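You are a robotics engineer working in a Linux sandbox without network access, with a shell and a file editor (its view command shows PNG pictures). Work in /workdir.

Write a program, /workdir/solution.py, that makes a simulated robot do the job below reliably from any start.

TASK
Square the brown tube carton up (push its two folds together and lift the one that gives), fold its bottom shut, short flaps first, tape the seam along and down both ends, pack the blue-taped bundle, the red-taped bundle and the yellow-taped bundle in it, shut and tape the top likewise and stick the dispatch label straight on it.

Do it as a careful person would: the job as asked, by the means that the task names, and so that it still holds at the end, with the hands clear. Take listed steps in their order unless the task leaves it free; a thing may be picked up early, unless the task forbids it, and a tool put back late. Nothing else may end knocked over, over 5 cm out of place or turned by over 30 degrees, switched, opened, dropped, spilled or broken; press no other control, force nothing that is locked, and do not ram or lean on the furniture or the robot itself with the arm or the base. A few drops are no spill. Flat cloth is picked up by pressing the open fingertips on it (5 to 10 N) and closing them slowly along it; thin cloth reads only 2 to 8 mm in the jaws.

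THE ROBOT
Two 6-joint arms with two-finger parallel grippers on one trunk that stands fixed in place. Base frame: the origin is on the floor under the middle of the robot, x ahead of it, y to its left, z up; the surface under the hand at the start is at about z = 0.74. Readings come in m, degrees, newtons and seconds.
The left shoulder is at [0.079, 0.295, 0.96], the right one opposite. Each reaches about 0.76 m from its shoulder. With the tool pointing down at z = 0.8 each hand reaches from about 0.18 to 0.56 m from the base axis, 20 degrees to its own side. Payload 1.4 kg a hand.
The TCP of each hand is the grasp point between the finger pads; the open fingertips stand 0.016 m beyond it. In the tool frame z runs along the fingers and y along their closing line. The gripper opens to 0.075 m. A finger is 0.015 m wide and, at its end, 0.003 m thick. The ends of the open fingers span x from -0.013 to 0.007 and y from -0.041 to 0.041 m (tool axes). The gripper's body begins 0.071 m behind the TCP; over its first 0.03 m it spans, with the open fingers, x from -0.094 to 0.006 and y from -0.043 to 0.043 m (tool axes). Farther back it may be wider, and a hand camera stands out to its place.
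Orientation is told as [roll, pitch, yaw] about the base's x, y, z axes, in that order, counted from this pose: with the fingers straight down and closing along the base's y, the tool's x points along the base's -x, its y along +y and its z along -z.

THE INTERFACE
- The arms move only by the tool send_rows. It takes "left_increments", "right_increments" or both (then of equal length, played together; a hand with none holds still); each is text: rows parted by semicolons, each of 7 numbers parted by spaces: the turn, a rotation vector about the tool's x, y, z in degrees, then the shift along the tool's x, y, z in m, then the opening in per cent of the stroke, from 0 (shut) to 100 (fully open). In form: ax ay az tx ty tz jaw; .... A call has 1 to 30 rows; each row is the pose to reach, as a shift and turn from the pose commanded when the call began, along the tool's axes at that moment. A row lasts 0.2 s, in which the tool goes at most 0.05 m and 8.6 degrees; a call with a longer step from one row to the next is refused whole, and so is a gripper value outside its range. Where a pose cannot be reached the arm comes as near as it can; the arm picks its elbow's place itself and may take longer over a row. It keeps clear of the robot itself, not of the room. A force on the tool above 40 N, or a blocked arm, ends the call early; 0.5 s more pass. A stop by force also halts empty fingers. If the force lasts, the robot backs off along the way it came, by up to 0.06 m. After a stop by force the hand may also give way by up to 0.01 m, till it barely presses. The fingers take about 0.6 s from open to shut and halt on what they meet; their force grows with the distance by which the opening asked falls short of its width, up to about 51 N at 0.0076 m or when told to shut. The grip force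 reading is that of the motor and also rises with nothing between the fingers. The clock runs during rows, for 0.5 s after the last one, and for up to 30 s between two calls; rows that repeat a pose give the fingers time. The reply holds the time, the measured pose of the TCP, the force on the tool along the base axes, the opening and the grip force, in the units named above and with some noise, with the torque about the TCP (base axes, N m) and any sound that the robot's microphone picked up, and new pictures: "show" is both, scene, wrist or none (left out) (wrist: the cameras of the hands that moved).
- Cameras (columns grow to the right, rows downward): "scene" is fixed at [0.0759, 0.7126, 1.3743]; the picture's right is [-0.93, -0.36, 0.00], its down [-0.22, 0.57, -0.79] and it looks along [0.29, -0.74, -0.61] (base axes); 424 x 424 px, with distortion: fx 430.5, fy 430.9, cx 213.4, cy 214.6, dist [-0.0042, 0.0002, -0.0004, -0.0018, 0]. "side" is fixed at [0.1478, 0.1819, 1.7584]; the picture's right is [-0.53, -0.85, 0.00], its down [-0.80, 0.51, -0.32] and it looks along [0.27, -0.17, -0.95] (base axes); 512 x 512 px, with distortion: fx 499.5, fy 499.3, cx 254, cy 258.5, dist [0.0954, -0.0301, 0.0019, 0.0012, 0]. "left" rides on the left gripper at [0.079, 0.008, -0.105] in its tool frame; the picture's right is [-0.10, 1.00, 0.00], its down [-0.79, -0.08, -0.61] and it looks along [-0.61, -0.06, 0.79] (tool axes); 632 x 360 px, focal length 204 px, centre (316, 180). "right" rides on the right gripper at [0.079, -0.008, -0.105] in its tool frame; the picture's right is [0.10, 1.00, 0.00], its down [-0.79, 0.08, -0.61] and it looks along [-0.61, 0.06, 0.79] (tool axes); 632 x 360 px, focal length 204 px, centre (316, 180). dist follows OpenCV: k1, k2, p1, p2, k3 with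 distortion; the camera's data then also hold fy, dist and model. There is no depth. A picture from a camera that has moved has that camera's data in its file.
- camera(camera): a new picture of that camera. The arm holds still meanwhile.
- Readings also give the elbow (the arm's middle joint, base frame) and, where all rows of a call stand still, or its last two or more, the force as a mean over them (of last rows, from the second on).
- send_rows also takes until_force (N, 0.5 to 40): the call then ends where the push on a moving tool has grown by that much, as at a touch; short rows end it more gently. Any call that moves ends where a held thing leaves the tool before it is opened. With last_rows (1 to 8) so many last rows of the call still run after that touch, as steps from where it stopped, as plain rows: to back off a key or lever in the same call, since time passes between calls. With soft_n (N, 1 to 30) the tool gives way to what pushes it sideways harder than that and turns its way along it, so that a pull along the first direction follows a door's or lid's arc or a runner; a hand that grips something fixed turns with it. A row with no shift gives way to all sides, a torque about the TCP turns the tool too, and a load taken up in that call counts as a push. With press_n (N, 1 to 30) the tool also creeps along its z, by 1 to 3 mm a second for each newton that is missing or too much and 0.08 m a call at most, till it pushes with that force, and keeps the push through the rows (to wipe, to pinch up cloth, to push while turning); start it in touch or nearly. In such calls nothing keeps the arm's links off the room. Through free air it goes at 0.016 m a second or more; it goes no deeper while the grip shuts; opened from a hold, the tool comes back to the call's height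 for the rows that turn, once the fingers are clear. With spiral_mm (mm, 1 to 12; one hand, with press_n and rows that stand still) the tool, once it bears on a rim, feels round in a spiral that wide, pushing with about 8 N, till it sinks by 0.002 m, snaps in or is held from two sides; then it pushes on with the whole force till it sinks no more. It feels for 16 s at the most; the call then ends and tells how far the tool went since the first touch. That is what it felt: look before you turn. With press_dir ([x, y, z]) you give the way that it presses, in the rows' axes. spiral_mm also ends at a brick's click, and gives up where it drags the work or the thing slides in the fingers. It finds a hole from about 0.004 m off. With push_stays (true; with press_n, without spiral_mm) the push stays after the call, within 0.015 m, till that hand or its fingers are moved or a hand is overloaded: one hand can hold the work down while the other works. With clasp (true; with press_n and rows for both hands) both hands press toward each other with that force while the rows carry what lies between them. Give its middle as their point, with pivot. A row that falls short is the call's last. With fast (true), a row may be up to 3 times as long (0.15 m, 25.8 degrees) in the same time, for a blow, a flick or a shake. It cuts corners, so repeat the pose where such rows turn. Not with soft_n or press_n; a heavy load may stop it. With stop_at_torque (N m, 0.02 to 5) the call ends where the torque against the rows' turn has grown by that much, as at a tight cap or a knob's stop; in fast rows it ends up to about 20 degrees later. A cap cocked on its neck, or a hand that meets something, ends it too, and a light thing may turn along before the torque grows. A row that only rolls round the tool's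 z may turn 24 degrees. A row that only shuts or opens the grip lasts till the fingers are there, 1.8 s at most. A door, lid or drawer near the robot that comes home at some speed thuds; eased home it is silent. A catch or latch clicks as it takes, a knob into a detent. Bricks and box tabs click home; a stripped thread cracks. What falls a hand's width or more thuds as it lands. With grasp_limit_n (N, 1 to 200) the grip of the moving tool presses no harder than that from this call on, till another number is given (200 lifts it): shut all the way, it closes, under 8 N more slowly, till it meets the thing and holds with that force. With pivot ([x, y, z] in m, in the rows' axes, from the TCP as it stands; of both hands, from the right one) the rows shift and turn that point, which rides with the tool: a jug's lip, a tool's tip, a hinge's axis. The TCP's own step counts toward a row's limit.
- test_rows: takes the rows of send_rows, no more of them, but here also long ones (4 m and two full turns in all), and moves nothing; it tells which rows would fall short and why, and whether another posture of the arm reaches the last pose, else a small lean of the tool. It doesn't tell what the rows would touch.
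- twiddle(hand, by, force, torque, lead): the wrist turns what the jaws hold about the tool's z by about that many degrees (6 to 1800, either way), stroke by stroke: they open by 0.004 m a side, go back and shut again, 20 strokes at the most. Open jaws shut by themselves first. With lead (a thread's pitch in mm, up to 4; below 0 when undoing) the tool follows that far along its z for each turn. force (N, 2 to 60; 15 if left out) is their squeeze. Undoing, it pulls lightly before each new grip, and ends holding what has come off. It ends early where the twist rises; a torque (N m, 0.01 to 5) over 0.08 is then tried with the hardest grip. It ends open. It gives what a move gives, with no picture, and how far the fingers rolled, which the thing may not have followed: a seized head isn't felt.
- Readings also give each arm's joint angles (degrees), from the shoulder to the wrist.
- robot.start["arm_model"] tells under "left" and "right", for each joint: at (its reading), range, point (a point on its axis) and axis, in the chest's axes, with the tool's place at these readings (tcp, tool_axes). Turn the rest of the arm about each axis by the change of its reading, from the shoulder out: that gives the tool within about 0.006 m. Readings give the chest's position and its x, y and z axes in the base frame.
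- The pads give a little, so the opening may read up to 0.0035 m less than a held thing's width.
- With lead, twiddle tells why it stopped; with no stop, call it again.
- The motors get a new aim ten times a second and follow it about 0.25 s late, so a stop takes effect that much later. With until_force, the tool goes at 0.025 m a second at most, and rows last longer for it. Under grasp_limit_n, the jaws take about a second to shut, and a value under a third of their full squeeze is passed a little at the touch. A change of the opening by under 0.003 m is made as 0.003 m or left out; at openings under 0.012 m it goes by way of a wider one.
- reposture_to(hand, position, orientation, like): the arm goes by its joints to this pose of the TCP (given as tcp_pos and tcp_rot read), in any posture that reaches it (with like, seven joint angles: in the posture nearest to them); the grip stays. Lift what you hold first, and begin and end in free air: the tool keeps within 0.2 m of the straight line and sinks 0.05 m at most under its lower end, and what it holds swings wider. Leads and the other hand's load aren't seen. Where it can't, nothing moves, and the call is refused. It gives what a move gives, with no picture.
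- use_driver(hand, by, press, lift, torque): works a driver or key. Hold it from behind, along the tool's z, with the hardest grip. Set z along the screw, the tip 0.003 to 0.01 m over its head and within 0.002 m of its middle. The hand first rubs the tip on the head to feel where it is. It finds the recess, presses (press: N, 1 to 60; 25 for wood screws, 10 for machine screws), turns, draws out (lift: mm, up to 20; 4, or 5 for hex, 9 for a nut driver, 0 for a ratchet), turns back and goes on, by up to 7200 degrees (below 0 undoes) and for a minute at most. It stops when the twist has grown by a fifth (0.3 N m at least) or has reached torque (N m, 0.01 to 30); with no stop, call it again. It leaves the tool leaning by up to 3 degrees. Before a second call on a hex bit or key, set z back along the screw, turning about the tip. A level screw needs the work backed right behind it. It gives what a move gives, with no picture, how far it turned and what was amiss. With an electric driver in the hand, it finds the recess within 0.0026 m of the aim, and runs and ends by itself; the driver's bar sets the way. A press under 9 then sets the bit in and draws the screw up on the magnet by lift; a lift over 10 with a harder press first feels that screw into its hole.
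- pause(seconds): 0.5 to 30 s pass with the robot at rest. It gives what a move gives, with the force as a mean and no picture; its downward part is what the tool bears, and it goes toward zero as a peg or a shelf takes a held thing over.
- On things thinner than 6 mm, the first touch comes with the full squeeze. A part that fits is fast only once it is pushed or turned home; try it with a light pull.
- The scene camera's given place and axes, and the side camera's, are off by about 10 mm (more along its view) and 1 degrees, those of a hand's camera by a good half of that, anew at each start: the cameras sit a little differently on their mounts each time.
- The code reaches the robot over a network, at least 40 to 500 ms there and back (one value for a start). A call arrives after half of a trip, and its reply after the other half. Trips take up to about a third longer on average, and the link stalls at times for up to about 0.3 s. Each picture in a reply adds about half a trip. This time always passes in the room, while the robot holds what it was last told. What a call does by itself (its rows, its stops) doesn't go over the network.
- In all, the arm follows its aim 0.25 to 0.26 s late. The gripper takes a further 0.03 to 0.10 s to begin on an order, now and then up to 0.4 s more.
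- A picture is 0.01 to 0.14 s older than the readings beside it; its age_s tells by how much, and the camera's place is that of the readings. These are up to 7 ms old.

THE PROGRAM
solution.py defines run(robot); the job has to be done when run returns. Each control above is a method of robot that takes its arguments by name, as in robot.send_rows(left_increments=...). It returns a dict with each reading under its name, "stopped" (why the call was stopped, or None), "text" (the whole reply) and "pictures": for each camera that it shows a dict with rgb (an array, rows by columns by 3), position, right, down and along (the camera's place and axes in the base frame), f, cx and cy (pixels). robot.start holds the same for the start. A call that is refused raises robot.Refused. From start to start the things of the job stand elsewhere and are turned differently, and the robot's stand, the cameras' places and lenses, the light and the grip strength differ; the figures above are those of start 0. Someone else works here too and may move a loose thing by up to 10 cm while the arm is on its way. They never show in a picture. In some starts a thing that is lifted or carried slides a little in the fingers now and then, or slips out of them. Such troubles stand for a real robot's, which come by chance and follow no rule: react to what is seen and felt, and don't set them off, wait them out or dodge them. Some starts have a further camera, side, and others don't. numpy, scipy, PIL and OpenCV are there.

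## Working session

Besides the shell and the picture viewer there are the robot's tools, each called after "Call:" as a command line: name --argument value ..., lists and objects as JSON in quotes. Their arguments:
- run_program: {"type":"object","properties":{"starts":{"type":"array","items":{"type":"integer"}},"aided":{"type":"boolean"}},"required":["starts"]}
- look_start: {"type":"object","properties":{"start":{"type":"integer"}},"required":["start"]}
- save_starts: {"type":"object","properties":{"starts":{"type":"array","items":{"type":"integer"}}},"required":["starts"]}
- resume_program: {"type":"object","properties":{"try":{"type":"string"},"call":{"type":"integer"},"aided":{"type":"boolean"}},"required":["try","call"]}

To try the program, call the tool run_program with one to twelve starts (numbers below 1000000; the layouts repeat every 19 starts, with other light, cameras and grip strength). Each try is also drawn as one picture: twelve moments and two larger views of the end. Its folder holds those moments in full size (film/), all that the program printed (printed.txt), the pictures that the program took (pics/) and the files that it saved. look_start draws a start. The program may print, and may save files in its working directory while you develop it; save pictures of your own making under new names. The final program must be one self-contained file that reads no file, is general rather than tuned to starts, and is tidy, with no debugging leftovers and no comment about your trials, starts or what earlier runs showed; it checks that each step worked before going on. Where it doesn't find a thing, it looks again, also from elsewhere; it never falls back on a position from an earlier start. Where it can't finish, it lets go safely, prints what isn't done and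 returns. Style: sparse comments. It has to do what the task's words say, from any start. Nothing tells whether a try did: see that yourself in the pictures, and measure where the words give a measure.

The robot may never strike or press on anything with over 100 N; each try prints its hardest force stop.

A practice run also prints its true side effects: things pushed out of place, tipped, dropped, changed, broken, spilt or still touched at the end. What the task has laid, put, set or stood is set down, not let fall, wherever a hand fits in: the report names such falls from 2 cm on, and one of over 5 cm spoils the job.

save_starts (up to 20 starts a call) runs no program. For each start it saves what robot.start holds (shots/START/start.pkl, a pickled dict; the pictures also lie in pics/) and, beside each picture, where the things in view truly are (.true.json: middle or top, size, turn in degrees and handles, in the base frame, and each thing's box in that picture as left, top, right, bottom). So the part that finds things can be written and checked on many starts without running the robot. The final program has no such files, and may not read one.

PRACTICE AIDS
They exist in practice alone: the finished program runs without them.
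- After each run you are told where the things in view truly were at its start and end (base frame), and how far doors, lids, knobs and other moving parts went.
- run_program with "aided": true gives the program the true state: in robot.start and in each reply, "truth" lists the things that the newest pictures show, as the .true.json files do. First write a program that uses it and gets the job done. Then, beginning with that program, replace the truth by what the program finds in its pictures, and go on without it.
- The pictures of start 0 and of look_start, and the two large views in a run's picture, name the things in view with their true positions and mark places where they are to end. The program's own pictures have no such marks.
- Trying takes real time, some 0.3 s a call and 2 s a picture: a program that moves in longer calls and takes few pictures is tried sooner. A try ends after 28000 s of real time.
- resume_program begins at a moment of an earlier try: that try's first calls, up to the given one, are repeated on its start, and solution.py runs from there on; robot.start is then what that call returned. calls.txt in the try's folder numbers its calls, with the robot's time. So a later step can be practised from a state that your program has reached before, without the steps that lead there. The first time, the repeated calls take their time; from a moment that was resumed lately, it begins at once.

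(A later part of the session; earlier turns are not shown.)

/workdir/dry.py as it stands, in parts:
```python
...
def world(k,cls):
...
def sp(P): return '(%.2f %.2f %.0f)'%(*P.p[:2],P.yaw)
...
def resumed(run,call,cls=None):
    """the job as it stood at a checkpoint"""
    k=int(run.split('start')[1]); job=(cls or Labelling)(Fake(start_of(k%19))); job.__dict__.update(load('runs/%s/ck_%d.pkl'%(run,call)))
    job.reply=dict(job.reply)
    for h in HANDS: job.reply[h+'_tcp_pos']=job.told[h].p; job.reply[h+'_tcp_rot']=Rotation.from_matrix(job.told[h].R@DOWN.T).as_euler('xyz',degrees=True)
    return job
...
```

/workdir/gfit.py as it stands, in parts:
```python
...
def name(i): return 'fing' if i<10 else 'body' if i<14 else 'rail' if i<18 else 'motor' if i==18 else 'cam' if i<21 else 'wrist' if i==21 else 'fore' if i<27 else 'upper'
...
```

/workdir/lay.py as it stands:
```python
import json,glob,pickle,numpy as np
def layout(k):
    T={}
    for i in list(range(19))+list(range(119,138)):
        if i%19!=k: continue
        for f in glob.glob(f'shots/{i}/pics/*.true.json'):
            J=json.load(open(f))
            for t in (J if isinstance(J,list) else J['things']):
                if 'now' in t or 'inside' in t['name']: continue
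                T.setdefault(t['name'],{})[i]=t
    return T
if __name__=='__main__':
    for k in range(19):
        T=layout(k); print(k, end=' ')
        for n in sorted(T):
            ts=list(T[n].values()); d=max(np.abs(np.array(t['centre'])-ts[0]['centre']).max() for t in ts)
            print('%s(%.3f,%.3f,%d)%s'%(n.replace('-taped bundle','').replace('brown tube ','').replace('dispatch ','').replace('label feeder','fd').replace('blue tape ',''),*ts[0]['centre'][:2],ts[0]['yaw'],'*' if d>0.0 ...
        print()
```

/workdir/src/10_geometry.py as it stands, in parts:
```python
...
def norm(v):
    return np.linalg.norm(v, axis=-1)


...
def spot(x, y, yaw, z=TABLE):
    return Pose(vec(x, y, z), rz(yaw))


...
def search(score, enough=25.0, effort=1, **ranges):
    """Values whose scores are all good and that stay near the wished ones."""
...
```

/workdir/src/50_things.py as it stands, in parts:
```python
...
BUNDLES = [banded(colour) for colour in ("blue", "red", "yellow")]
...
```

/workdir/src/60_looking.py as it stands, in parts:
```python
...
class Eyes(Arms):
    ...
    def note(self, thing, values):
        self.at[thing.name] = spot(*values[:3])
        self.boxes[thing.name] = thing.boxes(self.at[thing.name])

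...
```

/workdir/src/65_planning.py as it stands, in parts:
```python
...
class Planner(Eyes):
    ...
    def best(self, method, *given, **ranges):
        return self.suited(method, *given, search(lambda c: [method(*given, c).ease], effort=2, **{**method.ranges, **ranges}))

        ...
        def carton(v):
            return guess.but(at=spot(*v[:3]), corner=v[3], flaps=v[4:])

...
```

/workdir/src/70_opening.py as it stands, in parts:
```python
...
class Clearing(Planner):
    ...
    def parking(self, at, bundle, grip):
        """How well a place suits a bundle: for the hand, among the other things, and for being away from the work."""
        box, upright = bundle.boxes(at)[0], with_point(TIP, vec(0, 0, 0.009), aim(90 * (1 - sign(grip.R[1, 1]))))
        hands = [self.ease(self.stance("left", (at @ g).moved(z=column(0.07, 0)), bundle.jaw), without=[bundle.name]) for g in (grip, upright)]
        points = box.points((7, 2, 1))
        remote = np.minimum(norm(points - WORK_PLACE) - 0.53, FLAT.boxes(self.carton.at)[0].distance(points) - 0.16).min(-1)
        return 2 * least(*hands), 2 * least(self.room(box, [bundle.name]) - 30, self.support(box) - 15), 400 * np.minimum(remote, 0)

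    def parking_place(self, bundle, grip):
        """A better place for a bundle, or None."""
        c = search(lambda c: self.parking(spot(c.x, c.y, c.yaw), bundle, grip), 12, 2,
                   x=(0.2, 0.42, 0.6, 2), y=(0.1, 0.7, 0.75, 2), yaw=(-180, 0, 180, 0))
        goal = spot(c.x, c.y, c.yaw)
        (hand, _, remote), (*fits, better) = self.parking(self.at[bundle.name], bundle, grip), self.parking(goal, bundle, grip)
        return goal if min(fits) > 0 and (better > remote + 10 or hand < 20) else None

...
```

View /workdir/v/a.png

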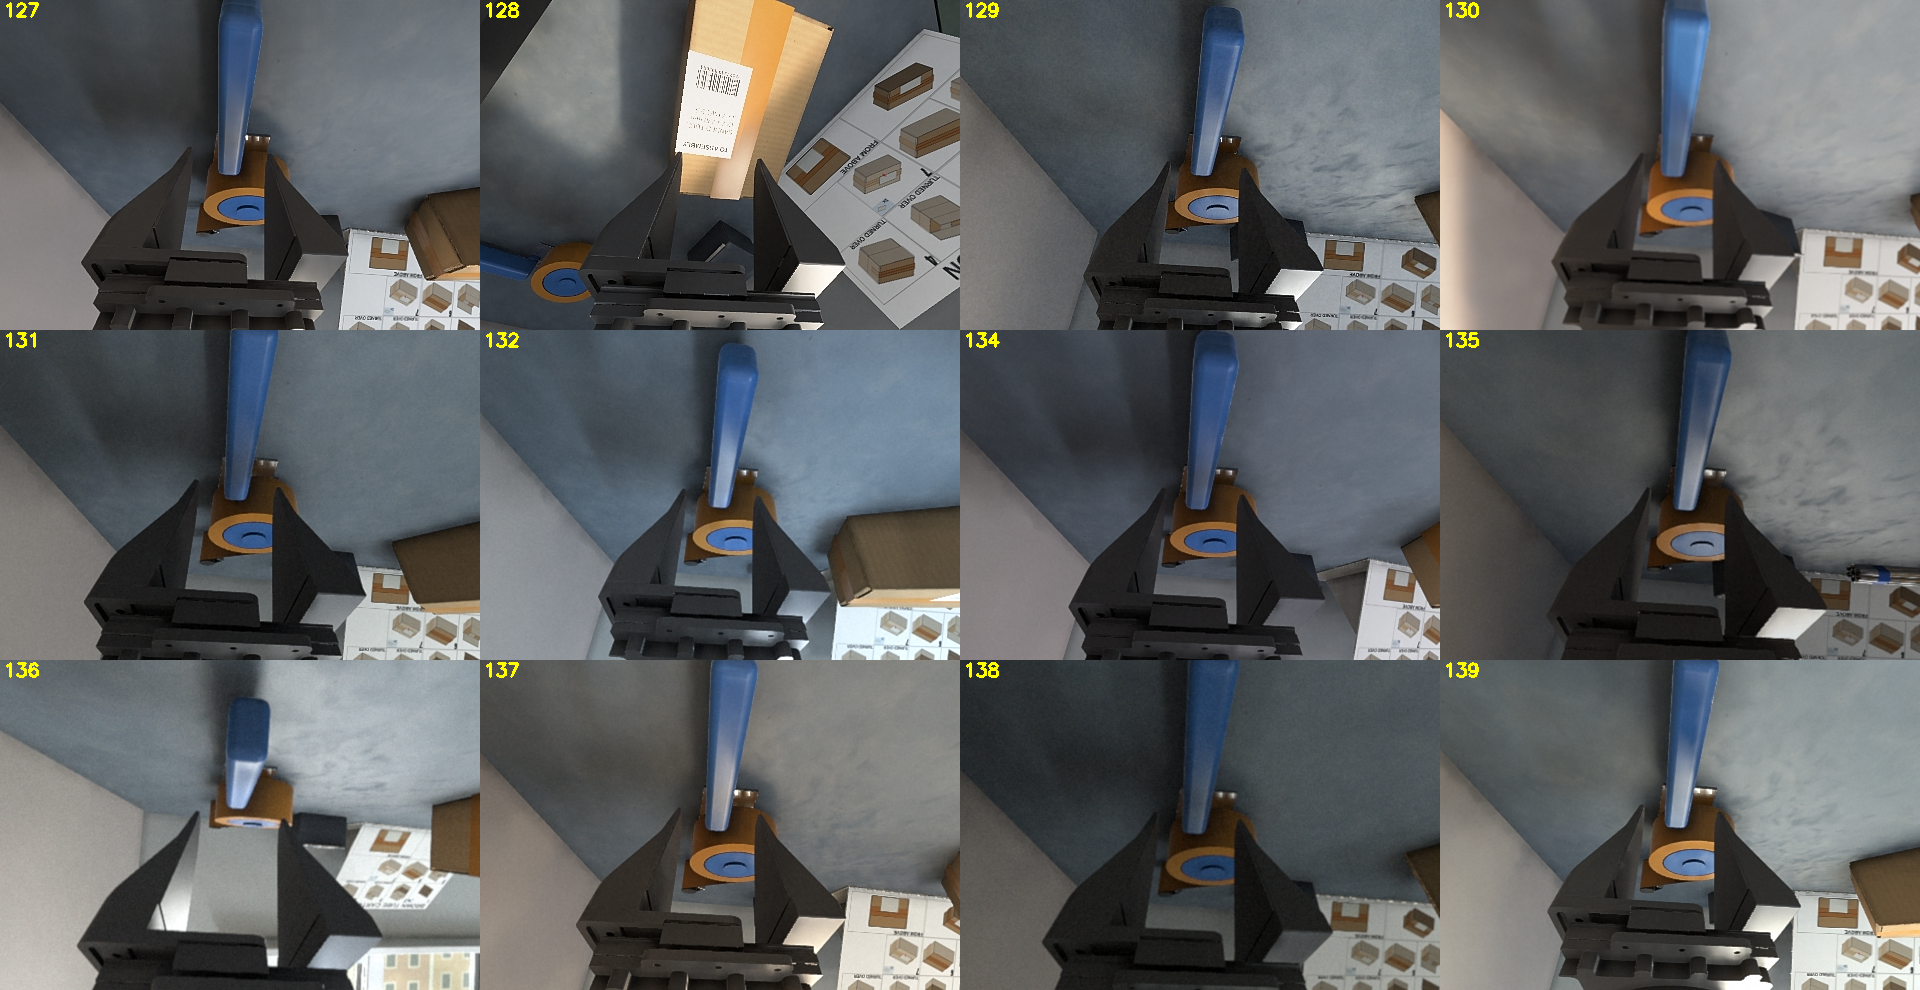

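View /workdir/v/e165.png

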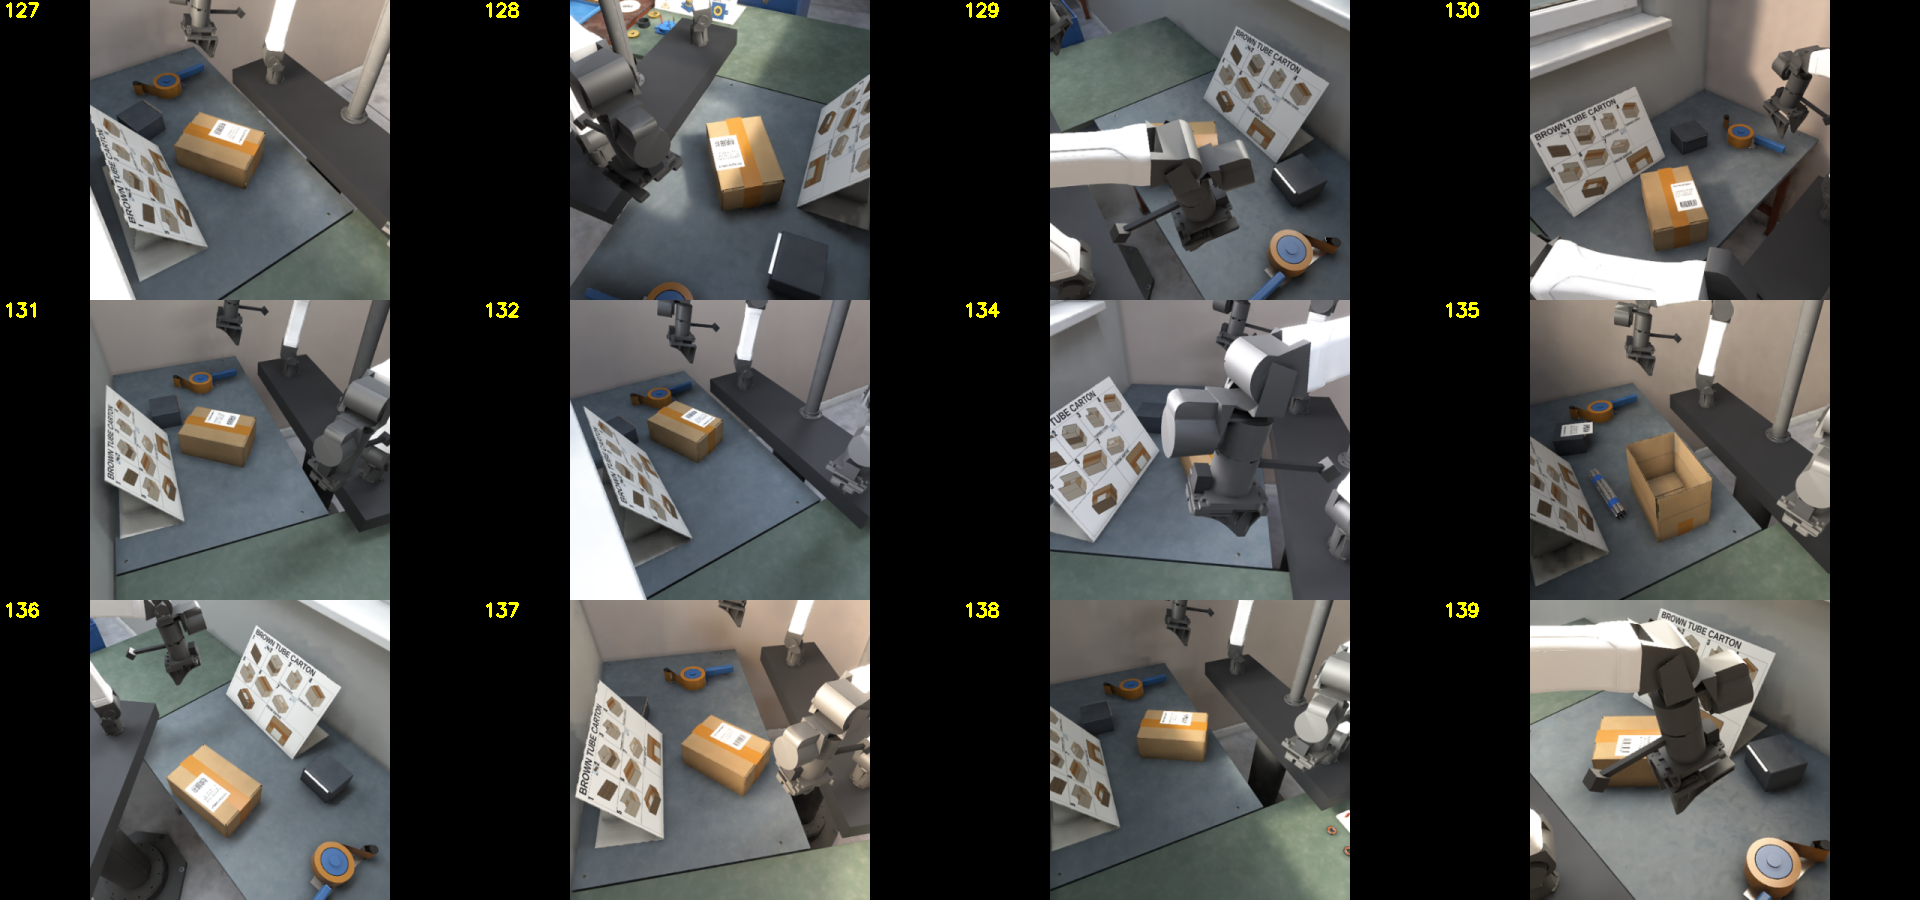

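```bash
cd /workdir; cat > t.py <<'E'
from dry import *
for k in range(19):
    job=world(k,Labelling); out=[]
    if k==2:
        for b in BUNDLES: print(b.name, sp(job.at[b.name]))
        print(sp(job.carton.at))
    for b in sorted(BUNDLES,key=lambda b:-norm(job.at[b.name].p-job.carton.at.p)):
        m=job.best(job.taking,job.at[b.name],b,job.carton)
        c = search(lambda c: job.parking(spot(c.x, c.y, c.yaw), b, m.grip), 12, 2, x=(0.2, 0.42, 0.6, 2), y=(0.1, 0.7, 0.75, 2), yaw=(-180, 0, 180, 0))
        goal=spot(c.x,c.y,c.yaw)
        now=[int(np.min(x)) for x in job.parking(job.at[b.name],b,m.grip)]; then=[int(np.min(x)) for x in job.parking(goal,b,m.grip)]
        g=job.parking_place(b,m.grip)
        out.append('%s e%.0f l%.0f %s>%s%s'%(b.name[0],m.ease,m.c.lean,now,then,'' if g else ' STAYS'))
        if g: job.note(b,(*g.p[:2],g.yaw))
    print(k,' | '.join(out))
E
./py t.py 2>&1 | tail -30; cat go.py; grep -n "def search" -A32 src/10_geometry.py
```

```text
0 y e33 l-1 [50, 7, -50]>[49, 285, 0] | r e69 l0 [121, 33, -85]>[38, 47, 0] | b e30 l-0 [126, 55, -136]>[30, 36, 0]
1 y e98 l0 [180, 16, -108]>[51, 285, 0] | r e31 l1 [46, 47, -136]>[39, 46, 0] | b e20 l1 [168, 105, -170]>[33, 35, 0]
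blue bundle (0.55 -0.12 97)
red bundle (0.38 0.03 6)
yellow bundle (0.33 0.16 -26)
(0.39 -0.24 -90)
2 y e56 l1 [94, 34, -140]>[49, 122, 0] | r e72 l1 [128, 42, -175]>[41, 49, 0] | b e6 l48 [-450, 14, -152]>[20, 44, 0]
3 y e50 l-4 [65, -8, 0]>[40, 41, 0] STAYS | r e45 l0 [74, 62, -38]>[34, 25, 0] | b e22 l0 [186, 109, -76]>[6, -2, -5] STAYS
4 y e63 l1 [100, 47, -48]>[50, 275, 0] | r e26 l1 [36, 23, -82]>[38, 46, 0] | b e19 l-1 [170, 153, -111]>[33, 34, 0]
5 y e43 l15 [-72, 40, -90]>[48, 208, 0] | r e17 l1 [18, 24, -129]>[41, 51, 0] | b e10 l1 [125, 65, -158]>[20, 15, 0]
6 y e33 l2 [49, 35, -105]>[49, 180, 0] | r e43 l-0 [114, 100, -150]>[42, 50, 0] | b e2 l48 [-359, 45, -154]>[19, 44, 0]
7 y e55 l-1 [92, 5, -78]>[51, 285, 0] | r e19 l7 [-43, 6, -121]>[37, 45, 0] | b e42 l18 [-142, 61, -152]>[33, 38, 0]
8 y e26 l6 [31, 9, -42]>[48, 266, 0] | r e53 l-0 [110, 25, -96]>[37, 46, 0] | b e21 l-10 [11, 26, -165]>[34, 30, 0]
9 y e100 l0 [184, 9, -135]>[50, 113, 0] | r e29 l1 [42, 23, -161]>[41, 50, 0] | b e31 l0 [83, 52, -193]>[38, 46, 0]
10 y e99 l-0 [181, 3, -92]>[50, 180, 0] | r e6 l1 [-3, -4, -121]>[42, 50, 0] | b e74 l-0 [159, 39, -145]>[37, 47, 0]
11 y e23 l-10 [-5, -47, -10]>[44, 34, 0] | r e15 l-0 [14, 0, -50]>[79, 28, 0] | b e33 l0 [136, 97, -75]>[13, 6, -22]
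12 y e91 l0 [166, 35, -102]>[48, 113, 0] | b e20 l45 [-339, 12, -163]>[35, 48, 0] | r e34 l-7 [19, -47, -189]>[38, 47, 0]
13 y e40 l-0 [64, 17, -131]>[51, 113, 0] | r e7 l-1 [-2, -8, -161]>[40, 51, 0] | b e60 l-0 [149, 82, -185]>[37, 47, 0]
14 y e72 l-0 [129, -2, -110]>[48, 189, 0] | r e33 l1 [49, 59, -142]>[40, 50, 0] | b e9 l-2 [126, 39, -177]>[38, 46, 0]
15 y e39 l1 [61, 60, -80]>[49, 189, 0] | r e26 l6 [-22, 0, -119]>[42, 51, 0] | b e38 l24 [-191, 19, -150]>[38, 45, 0]
16 y e30 l9 [-62, 9, -96]>[48, 180, 0] | r e10 l9 [-79, 0, -143]>[39, 47, 0] | b e21 l12 [-90, 131, -174]>[33, 31, 0]
17 y e87 l-0 [158, 12, -86]>[49, 285, 0] | r e30 l-1 [44, 10, -112]>[38, 47, 0] | b e36 l0 [184, 124, -148]>[38, 35, 0]
18 r e47 l-0 [78, 88, -85]>[52, 180, 0] | y e39 l-10 [15, -47, -128]>[40, 50, 0] | b e35 l18 [-72, 41, -170]>[39, 45, 0]
"""go.py 'stage;stage' [TRY CALL] ['stage;stage' TRY CALL ...]: builds a dev solution.py"""
import os,sys,glob,base64,zlib,re,py_compile
ALL='survey;clear_table;square_up;stand_up;close;job.turn_over(job.packing);pack;close;stick;finish'
def stages(s):
    s=s.replace('ALL',ALL)
    for k in range(12,0,-1): s=s.replace('FROM%d'%k,';'.join(ALL.split(';')[k:]))
    return s.split(';')
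src=''.join(open(f).read() for f in sorted(glob.glob('src/*.py'))); job=re.findall(r'^class (\w+)',src,re.M)[-1]
a=sys.argv[1:]; cases=[]
if len(a)==1: cases=[(0.0,stages(a[0]),0,'')]
for s,run,call in zip(a[::3],a[1::3],a[2::3]):
    t=[float(l.split()[1]) for l in open('runs/%s/calls.txt'%run) if l.split()[0]==call][0]
    cases.append((t,stages(s),int(call),base64.b64encode(zlib.compress(open(glob.glob('runs/%s/**/ck_%s.pkl'%(run,call),recursive=True)[0],'rb').read())).decode()))
open('solution.py','w').write(src+open('dev/dev.py').read()+open('dev/runner.py').read()+(open(os.environ['EXP']).read() if 'EXP' in os.environ else '')+'VERBOSE=%s\nCHUNK=%s\nSHOW=%r\n'%(os.environ.get('V',1),os.environ.get('CHUNK',0),os.environ.get('SHOW',''))+'JOB=%s\nCASES=%r\n'%(job,cases))
py_compile.compile('solution.py',doraise=True)
179:def search(score, enough=25.0, effort=1, **ranges):
180-    """Values whose scores are all good and that stay near the wished ones."""
181-    low, wished, high, weight, named = spans(ranges)
182-    rng = np.random.default_rng(1)
183-    count = 40 * len(low) * effort
184-    trials = np.vstack([np.clip(wished, low, high), rng.uniform(low, high, (2 * count, len(low)))])
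185-    kept = np.zeros((0, len(low) + 2))
186-    for step in range(5 + 2 * effort):
187-        scores = np.array([np.broadcast_to(part, len(trials)) for part in score(named(trials.T))])
188-        worth = np.where(scores > 0, -enough * np.expm1(-2 * np.abs(scores) / enough), 3 * scores).sum(0)
189-        worth -= (2 * (trials - wished) / (high - low + 1e-9)) ** 2 @ weight
190-        kept = np.vstack([kept, np.column_stack([trials, scores.min(0), worth])])
191-        kept = kept[np.argsort(-kept[:, -1])[:count // 10]]
192-        a, b, c = kept[rng.integers(len(kept), size=(3, count)), :-2]
193-        noise = rng.normal(size=a.shape) * (high - low) * 0.12 * 0.7 ** step
194-        trials = np.clip(a + 0.5 * (b - c) + noise * (rng.random(a.shape) < 0.5), low, high)
195-    best = named(kept[0, :-2])
196-    best.ease = kept[0, -2]
197-    return best
```

```bash
cd /workdir; python3 go.py 'survey;clear_table'; cat dev/runner.py | head -70
```

```text
import traceback, os, re
def sp(P): return "(%.3f %.3f %.1f)" % (*P.p[:2], P.yaw)
def sc(c): return "%s%s c%.0f f%s" % (type(c).__name__[0], sp(c.at), c.corner, np.round(c.flaps).astype(int))
def tru(name):
    t = TRUTH.get(name); return "" if not t else "true(%.3f %.3f %.3f %.1f)" % (*t["centre"], t["yaw"])
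BEFORE = {}
def changes():
    out = []
    for n, t in sorted(TRUTH.items()):
        if "now" in t and "back wall" not in n and "right wall" not in n: k, v = "".join(w[0] for w in n.split()[3:5]), np.array([t["now"]]); lim = 1.5
        elif "yaw" in t and "inside" not in n and "leaflet" not in n: k, v = n.split()[-1][:3] if "bundle" not in n else n[0], np.array([*np.multiply(t["centre"], 1000), 2 * t["yaw"]]); lim = 2
        else: continue
        if k not in BEFORE or np.abs(BEFORE[k] - v).max() > lim:
            BEFORE[k] = v; out.append(k + ("%.0f" % v[0] if len(v) == 1 else "(%.0f %.0f %.0f %.0f)" % (*v[:3], v[3] / 2)))
    return " ".join(out)
def overlay(name, views, shapes):
    ims = []
    for v in views:
        im = np.uint8(np.clip((v.raw * v.gain)[..., ::-1], 0, 255)).copy()
        for col, sol in shapes:
            s = outline(v, sol)
            if len(s):
                for p in v.project(between(np.vstack(sol), s)): cv2.circle(im, tuple(np.round(p).astype(int)), 1, (0, 255, 0), -1)
        ims.append(cv2.resize(im, None, fx=360 / im.shape[0], fy=360 / im.shape[0]))
    cv2.imwrite(name + ".jpg", np.hstack(ims))
def instrument(job, robot):
    cls = type(job); last = {}
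    def wrap_(name, before=None, after=None):
        f = getattr(cls, name)
        def g(self, *a, **k):
            if before: before(name, a, k)
            t = time.process_time()
            try: r = f(self, *a, **k)
            except Trouble as e:
                if not getattr(e, "seen", 0): log("%4d  TROUBLE in %s: %s" % (robot.n, name, str(e)[:60])); e.seen = 1
                raise
            if after: after(name, a, r, time.process_time() - t)
            return r
        setattr(cls, name, g)
    def checkpoint(name, a, k):
        log("%4d %s %s  t=%.0f" % (robot.n, name.upper(), " ".join(sp(x) if isinstance(x, Pose) else getattr(x, "name", str(x)[:20]) for x in a), robot.t))
        save("ck_%d.pkl" % robot.n, state_of(job))
    def shot(name, a, r, t): last.setdefault("v", []).extend(r)
    def fresh(name, a, k): last["v"] = []
    def fitted(name, a, r, t): last["fit"] = r; last.setdefault("shares", []).append(float(round(r.share, 2)))
    def seen(name, a, r, t):
        log("%4d   %s %s %s share %s n %d %s" % (robot.n, name, r, sc(job.carton), last.pop("shares")[-8:], last["fit"].matched, tru("brown tube carton")))
        overlay("o_%04d" % robot.n, last["v"][-4:], job.carton.shapes()); save("v_%d.pkl" % robot.n, plain(last["v"]))
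    def checked(name, a, r, t):
        n = {"label": "dispatch label", "tape gun": "blue tape gun"}.get(a[0].name, a[0].name.replace(" ", "-taped "))
        log("%4d   %s %s %s %s %s" % (robot.n, name, a[0].name, r, sp(job.at[a[0].name]), tru(n)))
        overlay("o_%04d" % robot.n, last["v"][-4:], a[0].shapes(job.at[a[0].name]))
    def gripped(name, a, r, t):
        th = a[0]; at = job.tool(th.hand) @ job.grips[th.name].inv(); n = {"tape gun": "blue tape gun"}.get(th.name, th.name.replace(" ", "-taped "))
        log("%4d   grip %s %s share %.2f n %d est %s %s tilt %s" % (robot.n, th.name, np.round(r.values * (1000, 1000, 1000, 1, 1, 1), 1), r.share, r.matched, np.round(at @ vec(0, 0, 0.029 if th is GUN else 0.0175), 3), tru(n), TRUTH.get(n, {}).get("tilt")))
        overlay("o_%04d" % robot.n, last["v"][-4:], th.shapes(at))
    def result(name, a, r, t): log("%4d   %s %s" % (robot.n, name, sp(r) if isinstance(r, Pose) else (np.round(r.values, 3), round(r.share, 2)) if hasattr(r, "values") else r), tru("dispatch label") if "label" in name else "")
    adjust_ = adjust
    def adjusted(*a, **k): r = adjust_(*a, **k); last["fits"] = last.get("fits", [])[-4:] + [r]; return r
    globals()["adjust"] = adjusted; check_grip = cls.check_grip
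    def regripped(self, th, *h):
        try: return check_grip(self, th, *h)
        except Trouble:
            log("%4d   fits %s" % (robot.n, [(np.round(r.values * (1000, 1000, 1000, 1, 1, 1))[::2].tolist(), round(float(r.share), 2), int(r.matched)) for r in last["fits"] if len(r.values) == 6])); save("v_%d.pkl" % robot.n, plain(last["v"])); save("ck_%d.pkl" % robot.n, state_of(job)); raise
    cls.check_grip = regripped
    wrap_("check_grip", fresh, gripped)
    for name in ("taped", "shows_inside", "label_shows", "label_in_hand"): wrap_(name, None, result)
    def planned(name, a, r, t): log("%4d   plan %s %.0f [%s] %.1fs" % (robot.n, a[0].__name__, r.ease, " ".join("%s=%.3g" % kv for kv in vars(r.c).items() if kv[0] != "ease"), t))
    def spotted(name, a, r, t): log("%4d   spot %s %.0f %.1fs" % (robot.n, sp(r[0]), r[1], t))
    send = cls.send
```

Call:
run_program --starts '[135,154,158]' --aided true

```text
start 135: the program ran to its end; ended at 161 s after 104 calls; force stops 0; side effects: none; picture: runs/166_start135/film.png
truly, at the start (base frame, m): brown tube carton middle [0.389, -0.237, 0.742], turned -90.0 degrees; blue-taped bundle middle [0.552, -0.114, 0.758], turned 7.0 degrees; brown tube carton inside top [0.344, -0.237, 0.823], turned -90.0 degrees; red-taped bundle middle [0.377, 0.029, 0.758], turned -84.0 degrees; yellow-taped bundle middle [0.332, 0.158, 0.758], turned -116.0 degrees; dispatch label middle [0.561, -0.426, 0.815], turned -106.0 degrees; brown tube carton front bottom flap middle [0.298, -0.237, 0.742], turned to 0.0 degrees (shut 90.0, open 0.0); brown tube carton left bottom flap middle [0.302, -0.197, 0.748], turned to 0.0 degrees (shut 90.0, open 0.0); brown tube carton back bottom flap middle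 [0.297, -0.397, 0.751], turned to 0.0 degrees (shut 90.0, open 0.0); brown tube carton left wall middle [0.389, -0.197, 0.748], turned to 2.0 degrees (shut 90.0, open 0.0); brown tube carton back wall middle [0.388, -0.397, 0.751], turned to 178.0 degrees (shut 90.0, open 0.0); brown tube carton front top flap middle [0.48, -0.238, 0.742], turned to 0.0 degrees (shut 90.0, open 0.0); brown tube carton left top flap middle [0.477, -0.198, 0.748], turned to 0.0 degrees (shut 90.0, open 0.0); brown tube carton back top flap middle [0.48, -0.398, 0.751], turned to 0.0 degrees (shut 90.0, open 0.0); ball bearing middle [0.045, 0.45, 0.744], turned -180.0 degrees; blue tape gun middle [0.394, -0.598, 0.769], turned 5.0 degrees
truly, at the end (base frame, m): brown tube carton middle [0.389, -0.237, 0.742], turned -90.0 degrees; blue-taped bundle middle [0.292, 0.557, 0.758], turned -156.0 degrees; brown tube carton inside top [0.344, -0.237, 0.823], turned -90.0 degrees; red-taped bundle middle [0.355, 0.6, 0.758], turned -155.0 degrees; yellow-taped bundle middle [0.414, 0.674, 0.758], turned -155.0 degrees; dispatch label middle [0.561, -0.426, 0.815], turned -106.0 degrees; brown tube carton back bottom flap middle [0.297, -0.397, 0.751], turned to 0.0 degrees (shut 90.0, open 0.0); ball bearing middle [0.045, 0.45, 0.744], turned -180.0 degrees; brown tube carton back wall middle [0.388, -0.397, 0.751], turned to 178.0 degrees (shut 90.0, open 0.0); brown tube carton front bottom flap middle [0.298, -0.237, 0.742], turned to 0.0 degrees (shut 90.0, open 0.0); slotted rotor middle [-0.028, 0.514, 0.785], turned 0.0 degrees; brown tube carton left bottom flap middle [0.302, -0.197, 0.748], turned to 0.0 degrees (shut 90.0, open 0.0); brown tube carton back top flap middle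 [0.48, -0.398, 0.751], turned to 0.0 degrees (shut 90.0, open 0.0); blue tape gun middle [0.394, -0.598, 0.769], turned 5.0 degrees; fibre vane middle [-0.028, 0.464, 0.755], turned 0.0 degrees; nylon parts holder middle [-0.028, 0.442, 0.756], turned 180.0 degrees
truly, parts that move: brown tube carton front bottom flap turns from 90 (shut) to 0 (open) degrees: 0 at the start, 0 to 0 on the way, 0 at the end; brown tube carton left bottom flap turns from 90 (shut) to 0 (open) degrees: 0 at the start, 0 to 0 on the way, 0 at the end; brown tube carton back bottom flap turns from 90 (shut) to 0 (open) degrees: 0 at the start, 0 to 0 on the way, 0 at the end; brown tube carton left wall turns from 90 (shut) to 0 (open) degrees: 2 at the start, 2 to 2 on the way, 2 at the end; brown tube carton back wall turns from 90 (shut) to 0 (open) degrees: 178 at the start, 178 to 178 on the way, 178 at the end; brown tube carton front top flap turns from 90 (shut) to 0 (open) degrees: 0 at the start, 0 to 0 on the way, 0 at the end; brown tube carton left top flap turns from 90 (shut) to 0 (open) degrees: 0 at the start, 0 to 0 on the way, 0 at the end; brown tube carton back top flap turns from 90 (shut) to 0 (open) degrees: 0 at the start, 0 to 0 on the way, 0 at the end

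start 154: the program ran to its end; ended at 175 s after 103 calls; force stops 0; side effects: none; picture: runs/166_start154/film.png
truly, at the start (base frame, m): brown tube carton middle [0.389, -0.238, 0.742], turned -90.0 degrees; blue-taped bundle middle [0.552, -0.115, 0.758], turned 7.0 degrees; brown tube carton inside top [0.344, -0.237, 0.823], turned -90.0 degrees; red-taped bundle middle [0.377, 0.029, 0.758], turned -84.0 degrees; yellow-taped bundle middle [0.332, 0.158, 0.758], turned -116.0 degrees; dispatch label middle [0.56, -0.427, 0.815], turned -106.0 degrees; brown tube carton back wall middle [0.388, -0.397, 0.751], turned to 178.0 degrees (shut 90.0, open 0.0); brown tube carton back bottom flap middle [0.297, -0.397, 0.751], turned to 0.0 degrees (shut 90.0, open 0.0); brown tube carton back top flap middle [0.479, -0.398, 0.751], turned to 0.0 degrees (shut 90.0, open 0.0); brown tube carton front bottom flap middle [0.298, -0.237, 0.742], turned to 0.0 degrees (shut 90.0, open 0.0); brown tube carton left bottom flap middle [0.302, -0.197, 0.748], turned to 0.0 degrees (shut 90.0, open 0.0); brown tube carton left wall middle [0.389, -0.197, 0.748], turned to 2.0 degrees (shut 90.0, open 0.0); brown tube carton front top flap middle [0.48, -0.238, 0.742], turned to 0.0 degrees (shut 90.0, open 0.0); blue tape gun middle [0.393, -0.598, 0.769], turned 5.0 degrees; brown tube carton left top flap middle [0.477, -0.198, 0.748], turned to 0.0 degrees (shut 90.0, open 0.0); label feeder middle [0.585, -0.434, 0.777], turned -106.0 degrees
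truly, at the end (base frame, m): brown tube carton middle [0.389, -0.238, 0.742], turned -90.0 degrees; blue-taped bundle middle [0.299, 0.551, 0.758], turned -159.0 degrees; brown tube carton inside top [0.344, -0.237, 0.823], turned -90.0 degrees; red-taped bundle middle [0.362, 0.606, 0.758], turned -159.0 degrees; yellow-taped bundle middle [0.431, 0.664, 0.758], turned -158.0 degrees; dispatch label middle [0.56, -0.427, 0.815], turned -106.0 degrees; brown tube carton back bottom flap middle [0.297, -0.397, 0.751], turned to 0.0 degrees (shut 90.0, open 0.0); brown tube carton back wall middle [0.388, -0.397, 0.751], turned to 178.0 degrees (shut 90.0, open 0.0); brown tube carton front bottom flap middle [0.298, -0.237, 0.742], turned to 0.0 degrees (shut 90.0, open 0.0); brown tube carton left bottom flap middle [0.302, -0.197, 0.748], turned to 0.0 degrees (shut 90.0, open 0.0); slotted rotor middle [-0.028, 0.514, 0.785], turned 0.0 degrees; brown tube carton back top flap middle [0.479, -0.398, 0.751], turned to 0.0 degrees (shut 90.0, open 0.0); blue tape gun middle [0.393, -0.598, 0.769], turned 5.0 degrees; nylon parts holder middle [-0.028, 0.442, 0.756], turned 180.0 degrees; brown tube carton left wall middle [0.389, -0.197, 0.748], turned to 2.0 degrees (shut 90.0, open 0.0); brown tube carton front top flap middle [0.48, -0.238, 0.742], turned to 0.0 degrees (shut 90.0, open 0.0)
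truly, parts that move: brown tube carton back wall turns from 90 (shut) to 0 (open) degrees: 178 at the start, 178 to 178 on the way, 178 at the end; brown tube carton back bottom flap turns from 90 (shut) to 0 (open) degrees: 0 at the start, 0 to 0 on the way, 0 at the end; brown tube carton back top flap turns from 90 (shut) to 0 (open) degrees: 0 at the start, 0 to 0 on the way, 0 at the end; brown tube carton front bottom flap turns from 90 (shut) to 0 (open) degrees: 0 at the start, 0 to 0 on the way, 0 at the end; brown tube carton left bottom flap turns from 90 (shut) to 0 (open) degrees: 0 at the start, 0 to 0 on the way, 0 at the end; brown tube carton left wall turns from 90 (shut) to 0 (open) degrees: 2 at the start, 2 to 2 on the way, 2 at the end; brown tube carton front top flap turns from 90 (shut) to 0 (open) degrees: 0 at the start, 0 to 0 on the way, 0 at the end; brown tube carton left top flap turns from 90 (shut) to 0 (open) degrees: 0 at the start, 0 to 0 on the way, 0 at the end

start 158: the program ran to its end; ended at 147 s after 104 calls; force stops 0; side effects: none; picture: runs/166_start158/film.png
truly, at the start (base frame, m): brown tube carton middle [0.383, -0.091, 0.742], turned -94.0 degrees; blue-taped bundle middle [0.542, -0.088, 0.758], turned 177.0 degrees; brown tube carton inside top [0.339, -0.088, 0.823], turned -94.0 degrees; red-taped bundle middle [0.422, 0.1, 0.758], turned -81.0 degrees; yellow-taped bundle middle [0.454, 0.2, 0.758], turned 86.0 degrees; dispatch label middle [0.641, -0.356, 0.815], turned -113.0 degrees; brown tube carton left bottom flap middle [0.299, -0.045, 0.748], turned to 0.0 degrees (shut 90.0, open 0.0); brown tube carton front bottom flap middle [0.292, -0.085, 0.742], turned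 to 0.0 degrees (shut 90.0, open 0.0); brown tube carton left wall middle [0.386, -0.051, 0.748], turned to 2.0 degrees (shut 90.0, open 0.0); brown tube carton back wall middle [0.372, -0.251, 0.751], turned to 178.0 degrees (shut 90.0, open 0.0); brown tube carton back bottom flap middle [0.281, -0.244, 0.751], turned to 0.0 degrees (shut 90.0, open 0.0); brown tube carton back top flap middle [0.463, -0.257, 0.751], turned to 0.0 degrees (shut 90.0, open 0.0); brown tube carton left top flap middle [0.473, -0.057, 0.748], turned to 0.0 degrees (shut 90.0, open 0.0); brown tube carton front top flap middle [0.474, -0.097, 0.742], turned to 0.0 degrees (shut 90.0, open 0.0); blue tape gun middle [0.393, -0.548, 0.769], turned 5.0 degrees; label feeder middle [0.665, -0.366, 0.777], turned -113.0 degrees
truly, at the end (base frame, m): brown tube carton middle [0.383, -0.092, 0.742], turned -94.0 degrees; blue-taped bundle middle [0.352, 0.487, 0.758], turned -100.0 degrees; brown tube carton inside top [0.339, -0.088, 0.823], turned -94.0 degrees; yellow-taped bundle middle [0.354, 0.661, 0.758], turned 175.0 degrees; dispatch label middle [0.641, -0.356, 0.815], turned -113.0 degrees; brown tube carton back bottom flap middle [0.281, -0.244, 0.751], turned to 0.0 degrees (shut 90.0, open 0.0); brown tube carton back wall middle [0.372, -0.251, 0.751], turned to 178.0 degrees (shut 90.0, open 0.0); blue tape gun middle [0.393, -0.548, 0.769], turned 5.0 degrees; brown tube carton back top flap middle [0.463, -0.258, 0.751], turned to 0.0 degrees (shut 90.0, open 0.0); brown tube carton front bottom flap middle [0.292, -0.085, 0.742], turned to 0.0 degrees (shut 90.0, open 0.0); brown tube carton left bottom flap middle [0.299, -0.045, 0.748], turned to 0.0 degrees (shut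 90.0, open 0.0); brown tube carton front top flap middle [0.475, -0.098, 0.742], turned to -0.0 degrees (shut 90.0, open 0.0); brown tube carton left wall middle [0.386, -0.052, 0.748], turned to 2.0 degrees (shut 90.0, open 0.0); label feeder middle [0.665, -0.366, 0.777], turned -113.0 degrees
truly, parts that move: brown tube carton left bottom flap turns from 90 (shut) to 0 (open) degrees: 0 at the start, 0 to 0 on the way, 0 at the end; brown tube carton front bottom flap turns from 90 (shut) to 0 (open) degrees: 0 at the start, 0 to 0 on the way, 0 at the end; brown tube carton left wall turns from 90 (shut) to 0 (open) degrees: 2 at the start, 2 to 2 on the way, 2 at the end; brown tube carton back wall turns from 90 (shut) to 0 (open) degrees: 178 at the start, 178 to 178 on the way, 178 at the end; brown tube carton back bottom flap turns from 90 (shut) to 0 (open) degrees: 0 at the start, 0 to 0 on the way, 0 at the end; brown tube carton back top flap turns from 90 (shut) to 0 (open) degrees: 0 at the start, 0 to 0 on the way, 0 at the end; brown tube carton left top flap turns from 90 (shut) to 0 (open) degrees: 0 at the start, 0 to 0.4 on the way, 0.4 at the end; brown tube carton front top flap turns from 90 (shut) to 0 (open) degrees: 0 at the start, 0 to 0 on the way, -0 at the end
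```

```bash
cd /workdir; cp old/solution_final2.py solution.py; ls runs/166_start135 | grep -v -E "^(o_|v_)" | tr '\n' ' '; cut -c1-170 runs/166_start135/log.txt | tail -32; cat > t.py <<'E'
from dry import *
import glob
for run in ('166_start135','166_start154','166_start158'):
    cks=sorted(int(f.split('_')[-1][:-4]) for f in glob.glob('runs/%s/ck_*.pkl'%run))
    print(run,cks)
E
./py t.py
```

```text
calls.txt ck_0.pkl ck_104.pkl ck_50.pkl ck_69.pkl ck_86.pkl film film.png log.txt pics printed.txt solution.py truth.pkl   65     L[398 687 747.8] f[ 0.2  0.7 -1.7] r1 w60.2 
  66     L[398 688 805.4] f[ 0.  -0.4  1.7] r5 w60.2 
  69   check yellow bundle True (0.399 0.687 -65.2) true(0.414 0.674 0.758 -155.0)
  69 PARK red bundle  t=110
  69   plan taking 71 [facing=0.82 lean=0.542] 0.1s
  69   plan taking 71 [facing=0.82 lean=0.541] 0.0s
  73   check red bundle True (0.380 0.038 6.5) true(0.377 0.029 0.758 -84.0)
  74     L[380 37 758.6] f[ 0.1 -0.1 -2.1] r1 w60.2 
  75     L[380 37 749.2] f[ 0.1 -0.1 -2. ] r1 w60.2 
  76     L[380 39 747.2] f[-0.1  0.1 -0.4] r2 w38.1 
  77     L[381 37 776.1] f[-0.1  0.1  0.1] r4 w38.1 r(379 29 786 -84)
  78   grip red bundle [ 0.2  0.2 -1.6  0.  -1.8 -0.3] share 0.86 n 80 est [0.381 0.037 0.786] true(0.379 0.029 0.786 -84.0) tilt 1
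  80     L[342 612 754.4] f[ 0.2 -0.  -1.5] r7 w38.1 r(355 602 763 -155)
  81     L[341 609 748.7] f[ 0.1  1.  -2.4] r3 w38.1 r(355 600 758 -155)
  82     L[341 610 749.2] f[ 0.2  1.  -2.5] r1 w60.2 
  83     L[342 610 807.0] f[ 0.  -0.   0.9] r2 w60.2 
  86   check red bundle True (0.342 0.610 -65.2) true(0.355 0.600 0.758 -155.0)
  86 PARK blue bundle  t=132
  86   plan taking 7 [facing=0.613 lean=47.6] 0.0s
  86   plan taking 7 [facing=0.613 lean=47.6] 0.0s
  90   check blue bundle True (0.559 -0.095 -82.9) true(0.552 -0.114 0.758 7.0)
  91     L[561 -94 758.0] f[ 0.6 -1.3 -1. ] r6 w60.2 bea(45 380 744 -180)
  92     L[559 -96 749.6] f[ 0.2 -0.9 -0.8] r1 w60.2 
  93     L[559 -97 749.9] f[ 0.2 -0.7 -0.8] r6 w38.1 
  94     L[562 -96 777.7] f[-0.1  0.2 -0.3] r11 w38.1 b(554 -115 785 6)
  95   grip blue bundle [0. 0. 0. 0. 0. 0.] share 0.00 n 0 est [ 0.562 -0.096  0.786] true(0.554 -0.115 0.785 6.0) tilt 0
  98     L[279 557 756.5] f[ 0.1 -0.1 -0.7] r5 w38.1 bea(45 450 744 -180) b(291 557 759 -156)
  99     L[280 556 754.3] f[-0.1  2.1 -3.4] r6 w38.1 
 100     L[280 557 755.0] f[ 0.   2.4 -3.6] r1 w60.2 
 101     L[278 555 808.9] f[ 0.1 -0.7  0.6] r3 w60.2 
 104   check blue bundle True (0.278 0.561 114.2) true(0.292 0.557 0.758 -156.0)
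 104 END t=161 cpu=16 MB=201
166_start135 [0, 50, 69, 86, 104]
166_start154 [0, 49, 68, 85, 103]
166_start158 [0, 49, 68, 85, 104]
```

```bash
cd /workdir; cat > t.py <<'E'
from dry import *
import glob,time
rng=np.random.default_rng(0)
for run,ck in (('166_start135',86),('166_start154',85),('166_start158',85)):
    job=resumed(run,ck); b=BUNDLES[0]; base={n:job.at[n] for n in (x.name for x in BUNDLES)}; off=dict(job.offset)
    out=[]
    for t in range(14):
        for x in BUNDLES:
            a=base[x.name]; job.note(x,(*(a.p[:2]+rng.normal(size=2)*0.006),a.yaw+rng.normal()*2))
        m=job.best(job.taking,job.at[b.name],b,job.carton)
        c = search(lambda c: job.parking(spot(c.x, c.y, c.yaw), b, m.grip), 12, 2, x=(0.2, 0.42, 0.6, 2), y=(0.1, 0.7, 0.75, 2), yaw=(-180, 0, 180, 0))
        goal=spot(c.x,c.y,c.yaw)
        then=[int(np.min(x)) for x in job.parking(goal,b,m.grip)]
        out.append('e%.0f l%.0f %s%s'%(m.ease,m.c.lean,sp(goal),then))
    print(run,*out,sep='\n  ')
E
./py t.py; grep -n "def spans" -A8 src/10_geometry.py; grep -n "def stands_well" -A12 src/*.py
```

```text
166_start135
  e7 l47 (0.27 0.56 115)[25, 36, 0]
  e6 l46 (0.25 0.56 108)[32, 26, 0]
  e11 l48 (0.29 0.55 116)[19, 39, 0]
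  e6 l46 (0.26 0.56 110)[30, 29, 0]
  e7 l45 (0.28 0.55 118)[30, 39, 0]
  e12 l44 (0.29 0.56 116)[34, 42, 0]
  e9 l45 (0.28 0.56 114)[32, 37, 0]
  e9 l47 (0.29 0.56 116)[25, 48, 0]
  e6 l47 (0.27 0.55 114)[23, 30, 0]
  e7 l48 (0.24 0.62 111)[18, 23, 0]
  e13 l47 (0.28 0.55 117)[22, 31, 0]
  e9 l44 (0.27 0.55 111)[39, 31, 0]
  e9 l44 (0.27 0.56 114)[34, 38, 0]
  e10 l47 (0.28 0.56 115)[24, 40, 0]
166_start154
  e8 l47 (0.27 0.56 112)[26, 35, 0]
  e11 l48 (0.48 0.51 22)[19, 21, 0]
  e4 l52 (0.28 0.56 114)[0, 39, 0]
  e7 l50 (0.28 0.57 109)[11, 40, 0]
  e6 l45 (0.28 0.56 109)[31, 41, 0]
  e10 l48 (0.28 0.57 109)[22, 41, 0]
  e5 l48 (0.28 0.56 113)[20, 40, 0]
  e4 l51 (0.29 0.56 111)[5, 39, 0]
  e9 l48 (0.28 0.55 112)[18, 34, 0]
  e5 l45 (0.28 0.56 110)[32, 41, 0]
  e5 l50 (0.29 0.59 108)[10, 40, 0]
  e8 l50 (0.27 0.56 110)[8, 38, 0]
  e5 l50 (0.27 0.55 109)[11, 35, 0]
  e13 l47 (0.48 0.49 9)[27, 26, 0]
166_start158
  e2 l49 (0.35 0.50 163)[14, 34, 0]
  e2 l48 (0.35 0.48 173)[18, 33, 0]
  e-2 l54 (0.35 0.48 170)[-11, 33, 0]
  e2 l51 (0.35 0.48 171)[3, 37, 0]
  e2 l48 (0.35 0.49 169)[20, 37, 0]
  e2 l48 (0.34 0.49 171)[22, 32, 0]
  e2 l48 (0.36 0.48 172)[22, 33, 0]
  e2 l49 (0.35 0.48 169)[12, 32, 0]
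  e2 l49 (0.35 0.48 173)[16, 37, 0]
  e2 l47 (0.35 0.48 170)[23, 35, 0]
  e2 l51 (0.35 0.50 168)[3, 32, 0]
  e-2 l54 (0.35 0.49 165)[-10, 32, 0]
  e3 l40 (0.35 0.48 173)[45, 38, 0]
  e2 l50 (0.35 0.49 168)[10, 36, 0]
173:def spans(ranges):
174-    """A range is (low, wished, high[, weight]) or a fixed value. Gives the free ones' columns, and a way to name values."""
175-    free = {name: (*r, 4.0)[:4] for name, r in ranges.items() if isinstance(r, tuple)}
176-    return *np.array(list(free.values()), float).T, lambda values: SimpleNamespace(**{**ranges, **dict(zip(free, values))})
177-
178-
179-def search(score, enough=25.0, effort=1, **ranges):
180-    """Values whose scores are all good and that stay near the wished ones."""
181-    low, wished, high, weight, named = spans(ranges)
src/80_closing.py:158:    def stands_well(self, uses, enough=5, **ranges):
src/80_closing.py-159-        """Tells whether the open carton's spot suits these uses; if not, hauls it to a better one."""
src/80_closing.py-160-        eases = {(k, hand): self.best(self.hauling, self.carton, k, hand, self.carton.at).ease for k in (3, 1) for hand in HANDS}
src/80_closing.py-161-        k, hand = (3, "left") if eases[3, "left"] > 5 else max(eases, key=eases.get)
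src/80_closing.py-162-        return self.well_placed(uses, enough, self.hauling, self.haul, k, hand, **ranges)
src/80_closing.py-163-
src/80_closing.py-164-    @plan(along=(-0.06, 0, 0.06, 2), left_swing=(-88, 45, 88, 1), right_swing=(-88, 45, 88, 1), left_lean=(15, 40, 70), right_lean=(15, 40, 70))
src/80_closing.py-165-    def flattening(self, carton, c):
src/80_closing.py-166-        def tip(hand, share, out=0.0):
src/80_closing.py-167-            k, along, R = (3, c.along, aim(180 + c.left_swing, c.left_lean)) if hand == "left" else (1, -c.along, aim(180 + c.right_swing, c.right_lean))
src/80_closing.py-168-            flap = carton.flap(k, carton.flaps[k] + share * (90 - carton.flaps[k]))
src/80_closing.py-169-            return with_point(TIP, flap @ vec(0.005 + out, along, 0.052), carton.wall(k).R @ R), -flap.R[..., 0]
src/80_closing.py-170-
```

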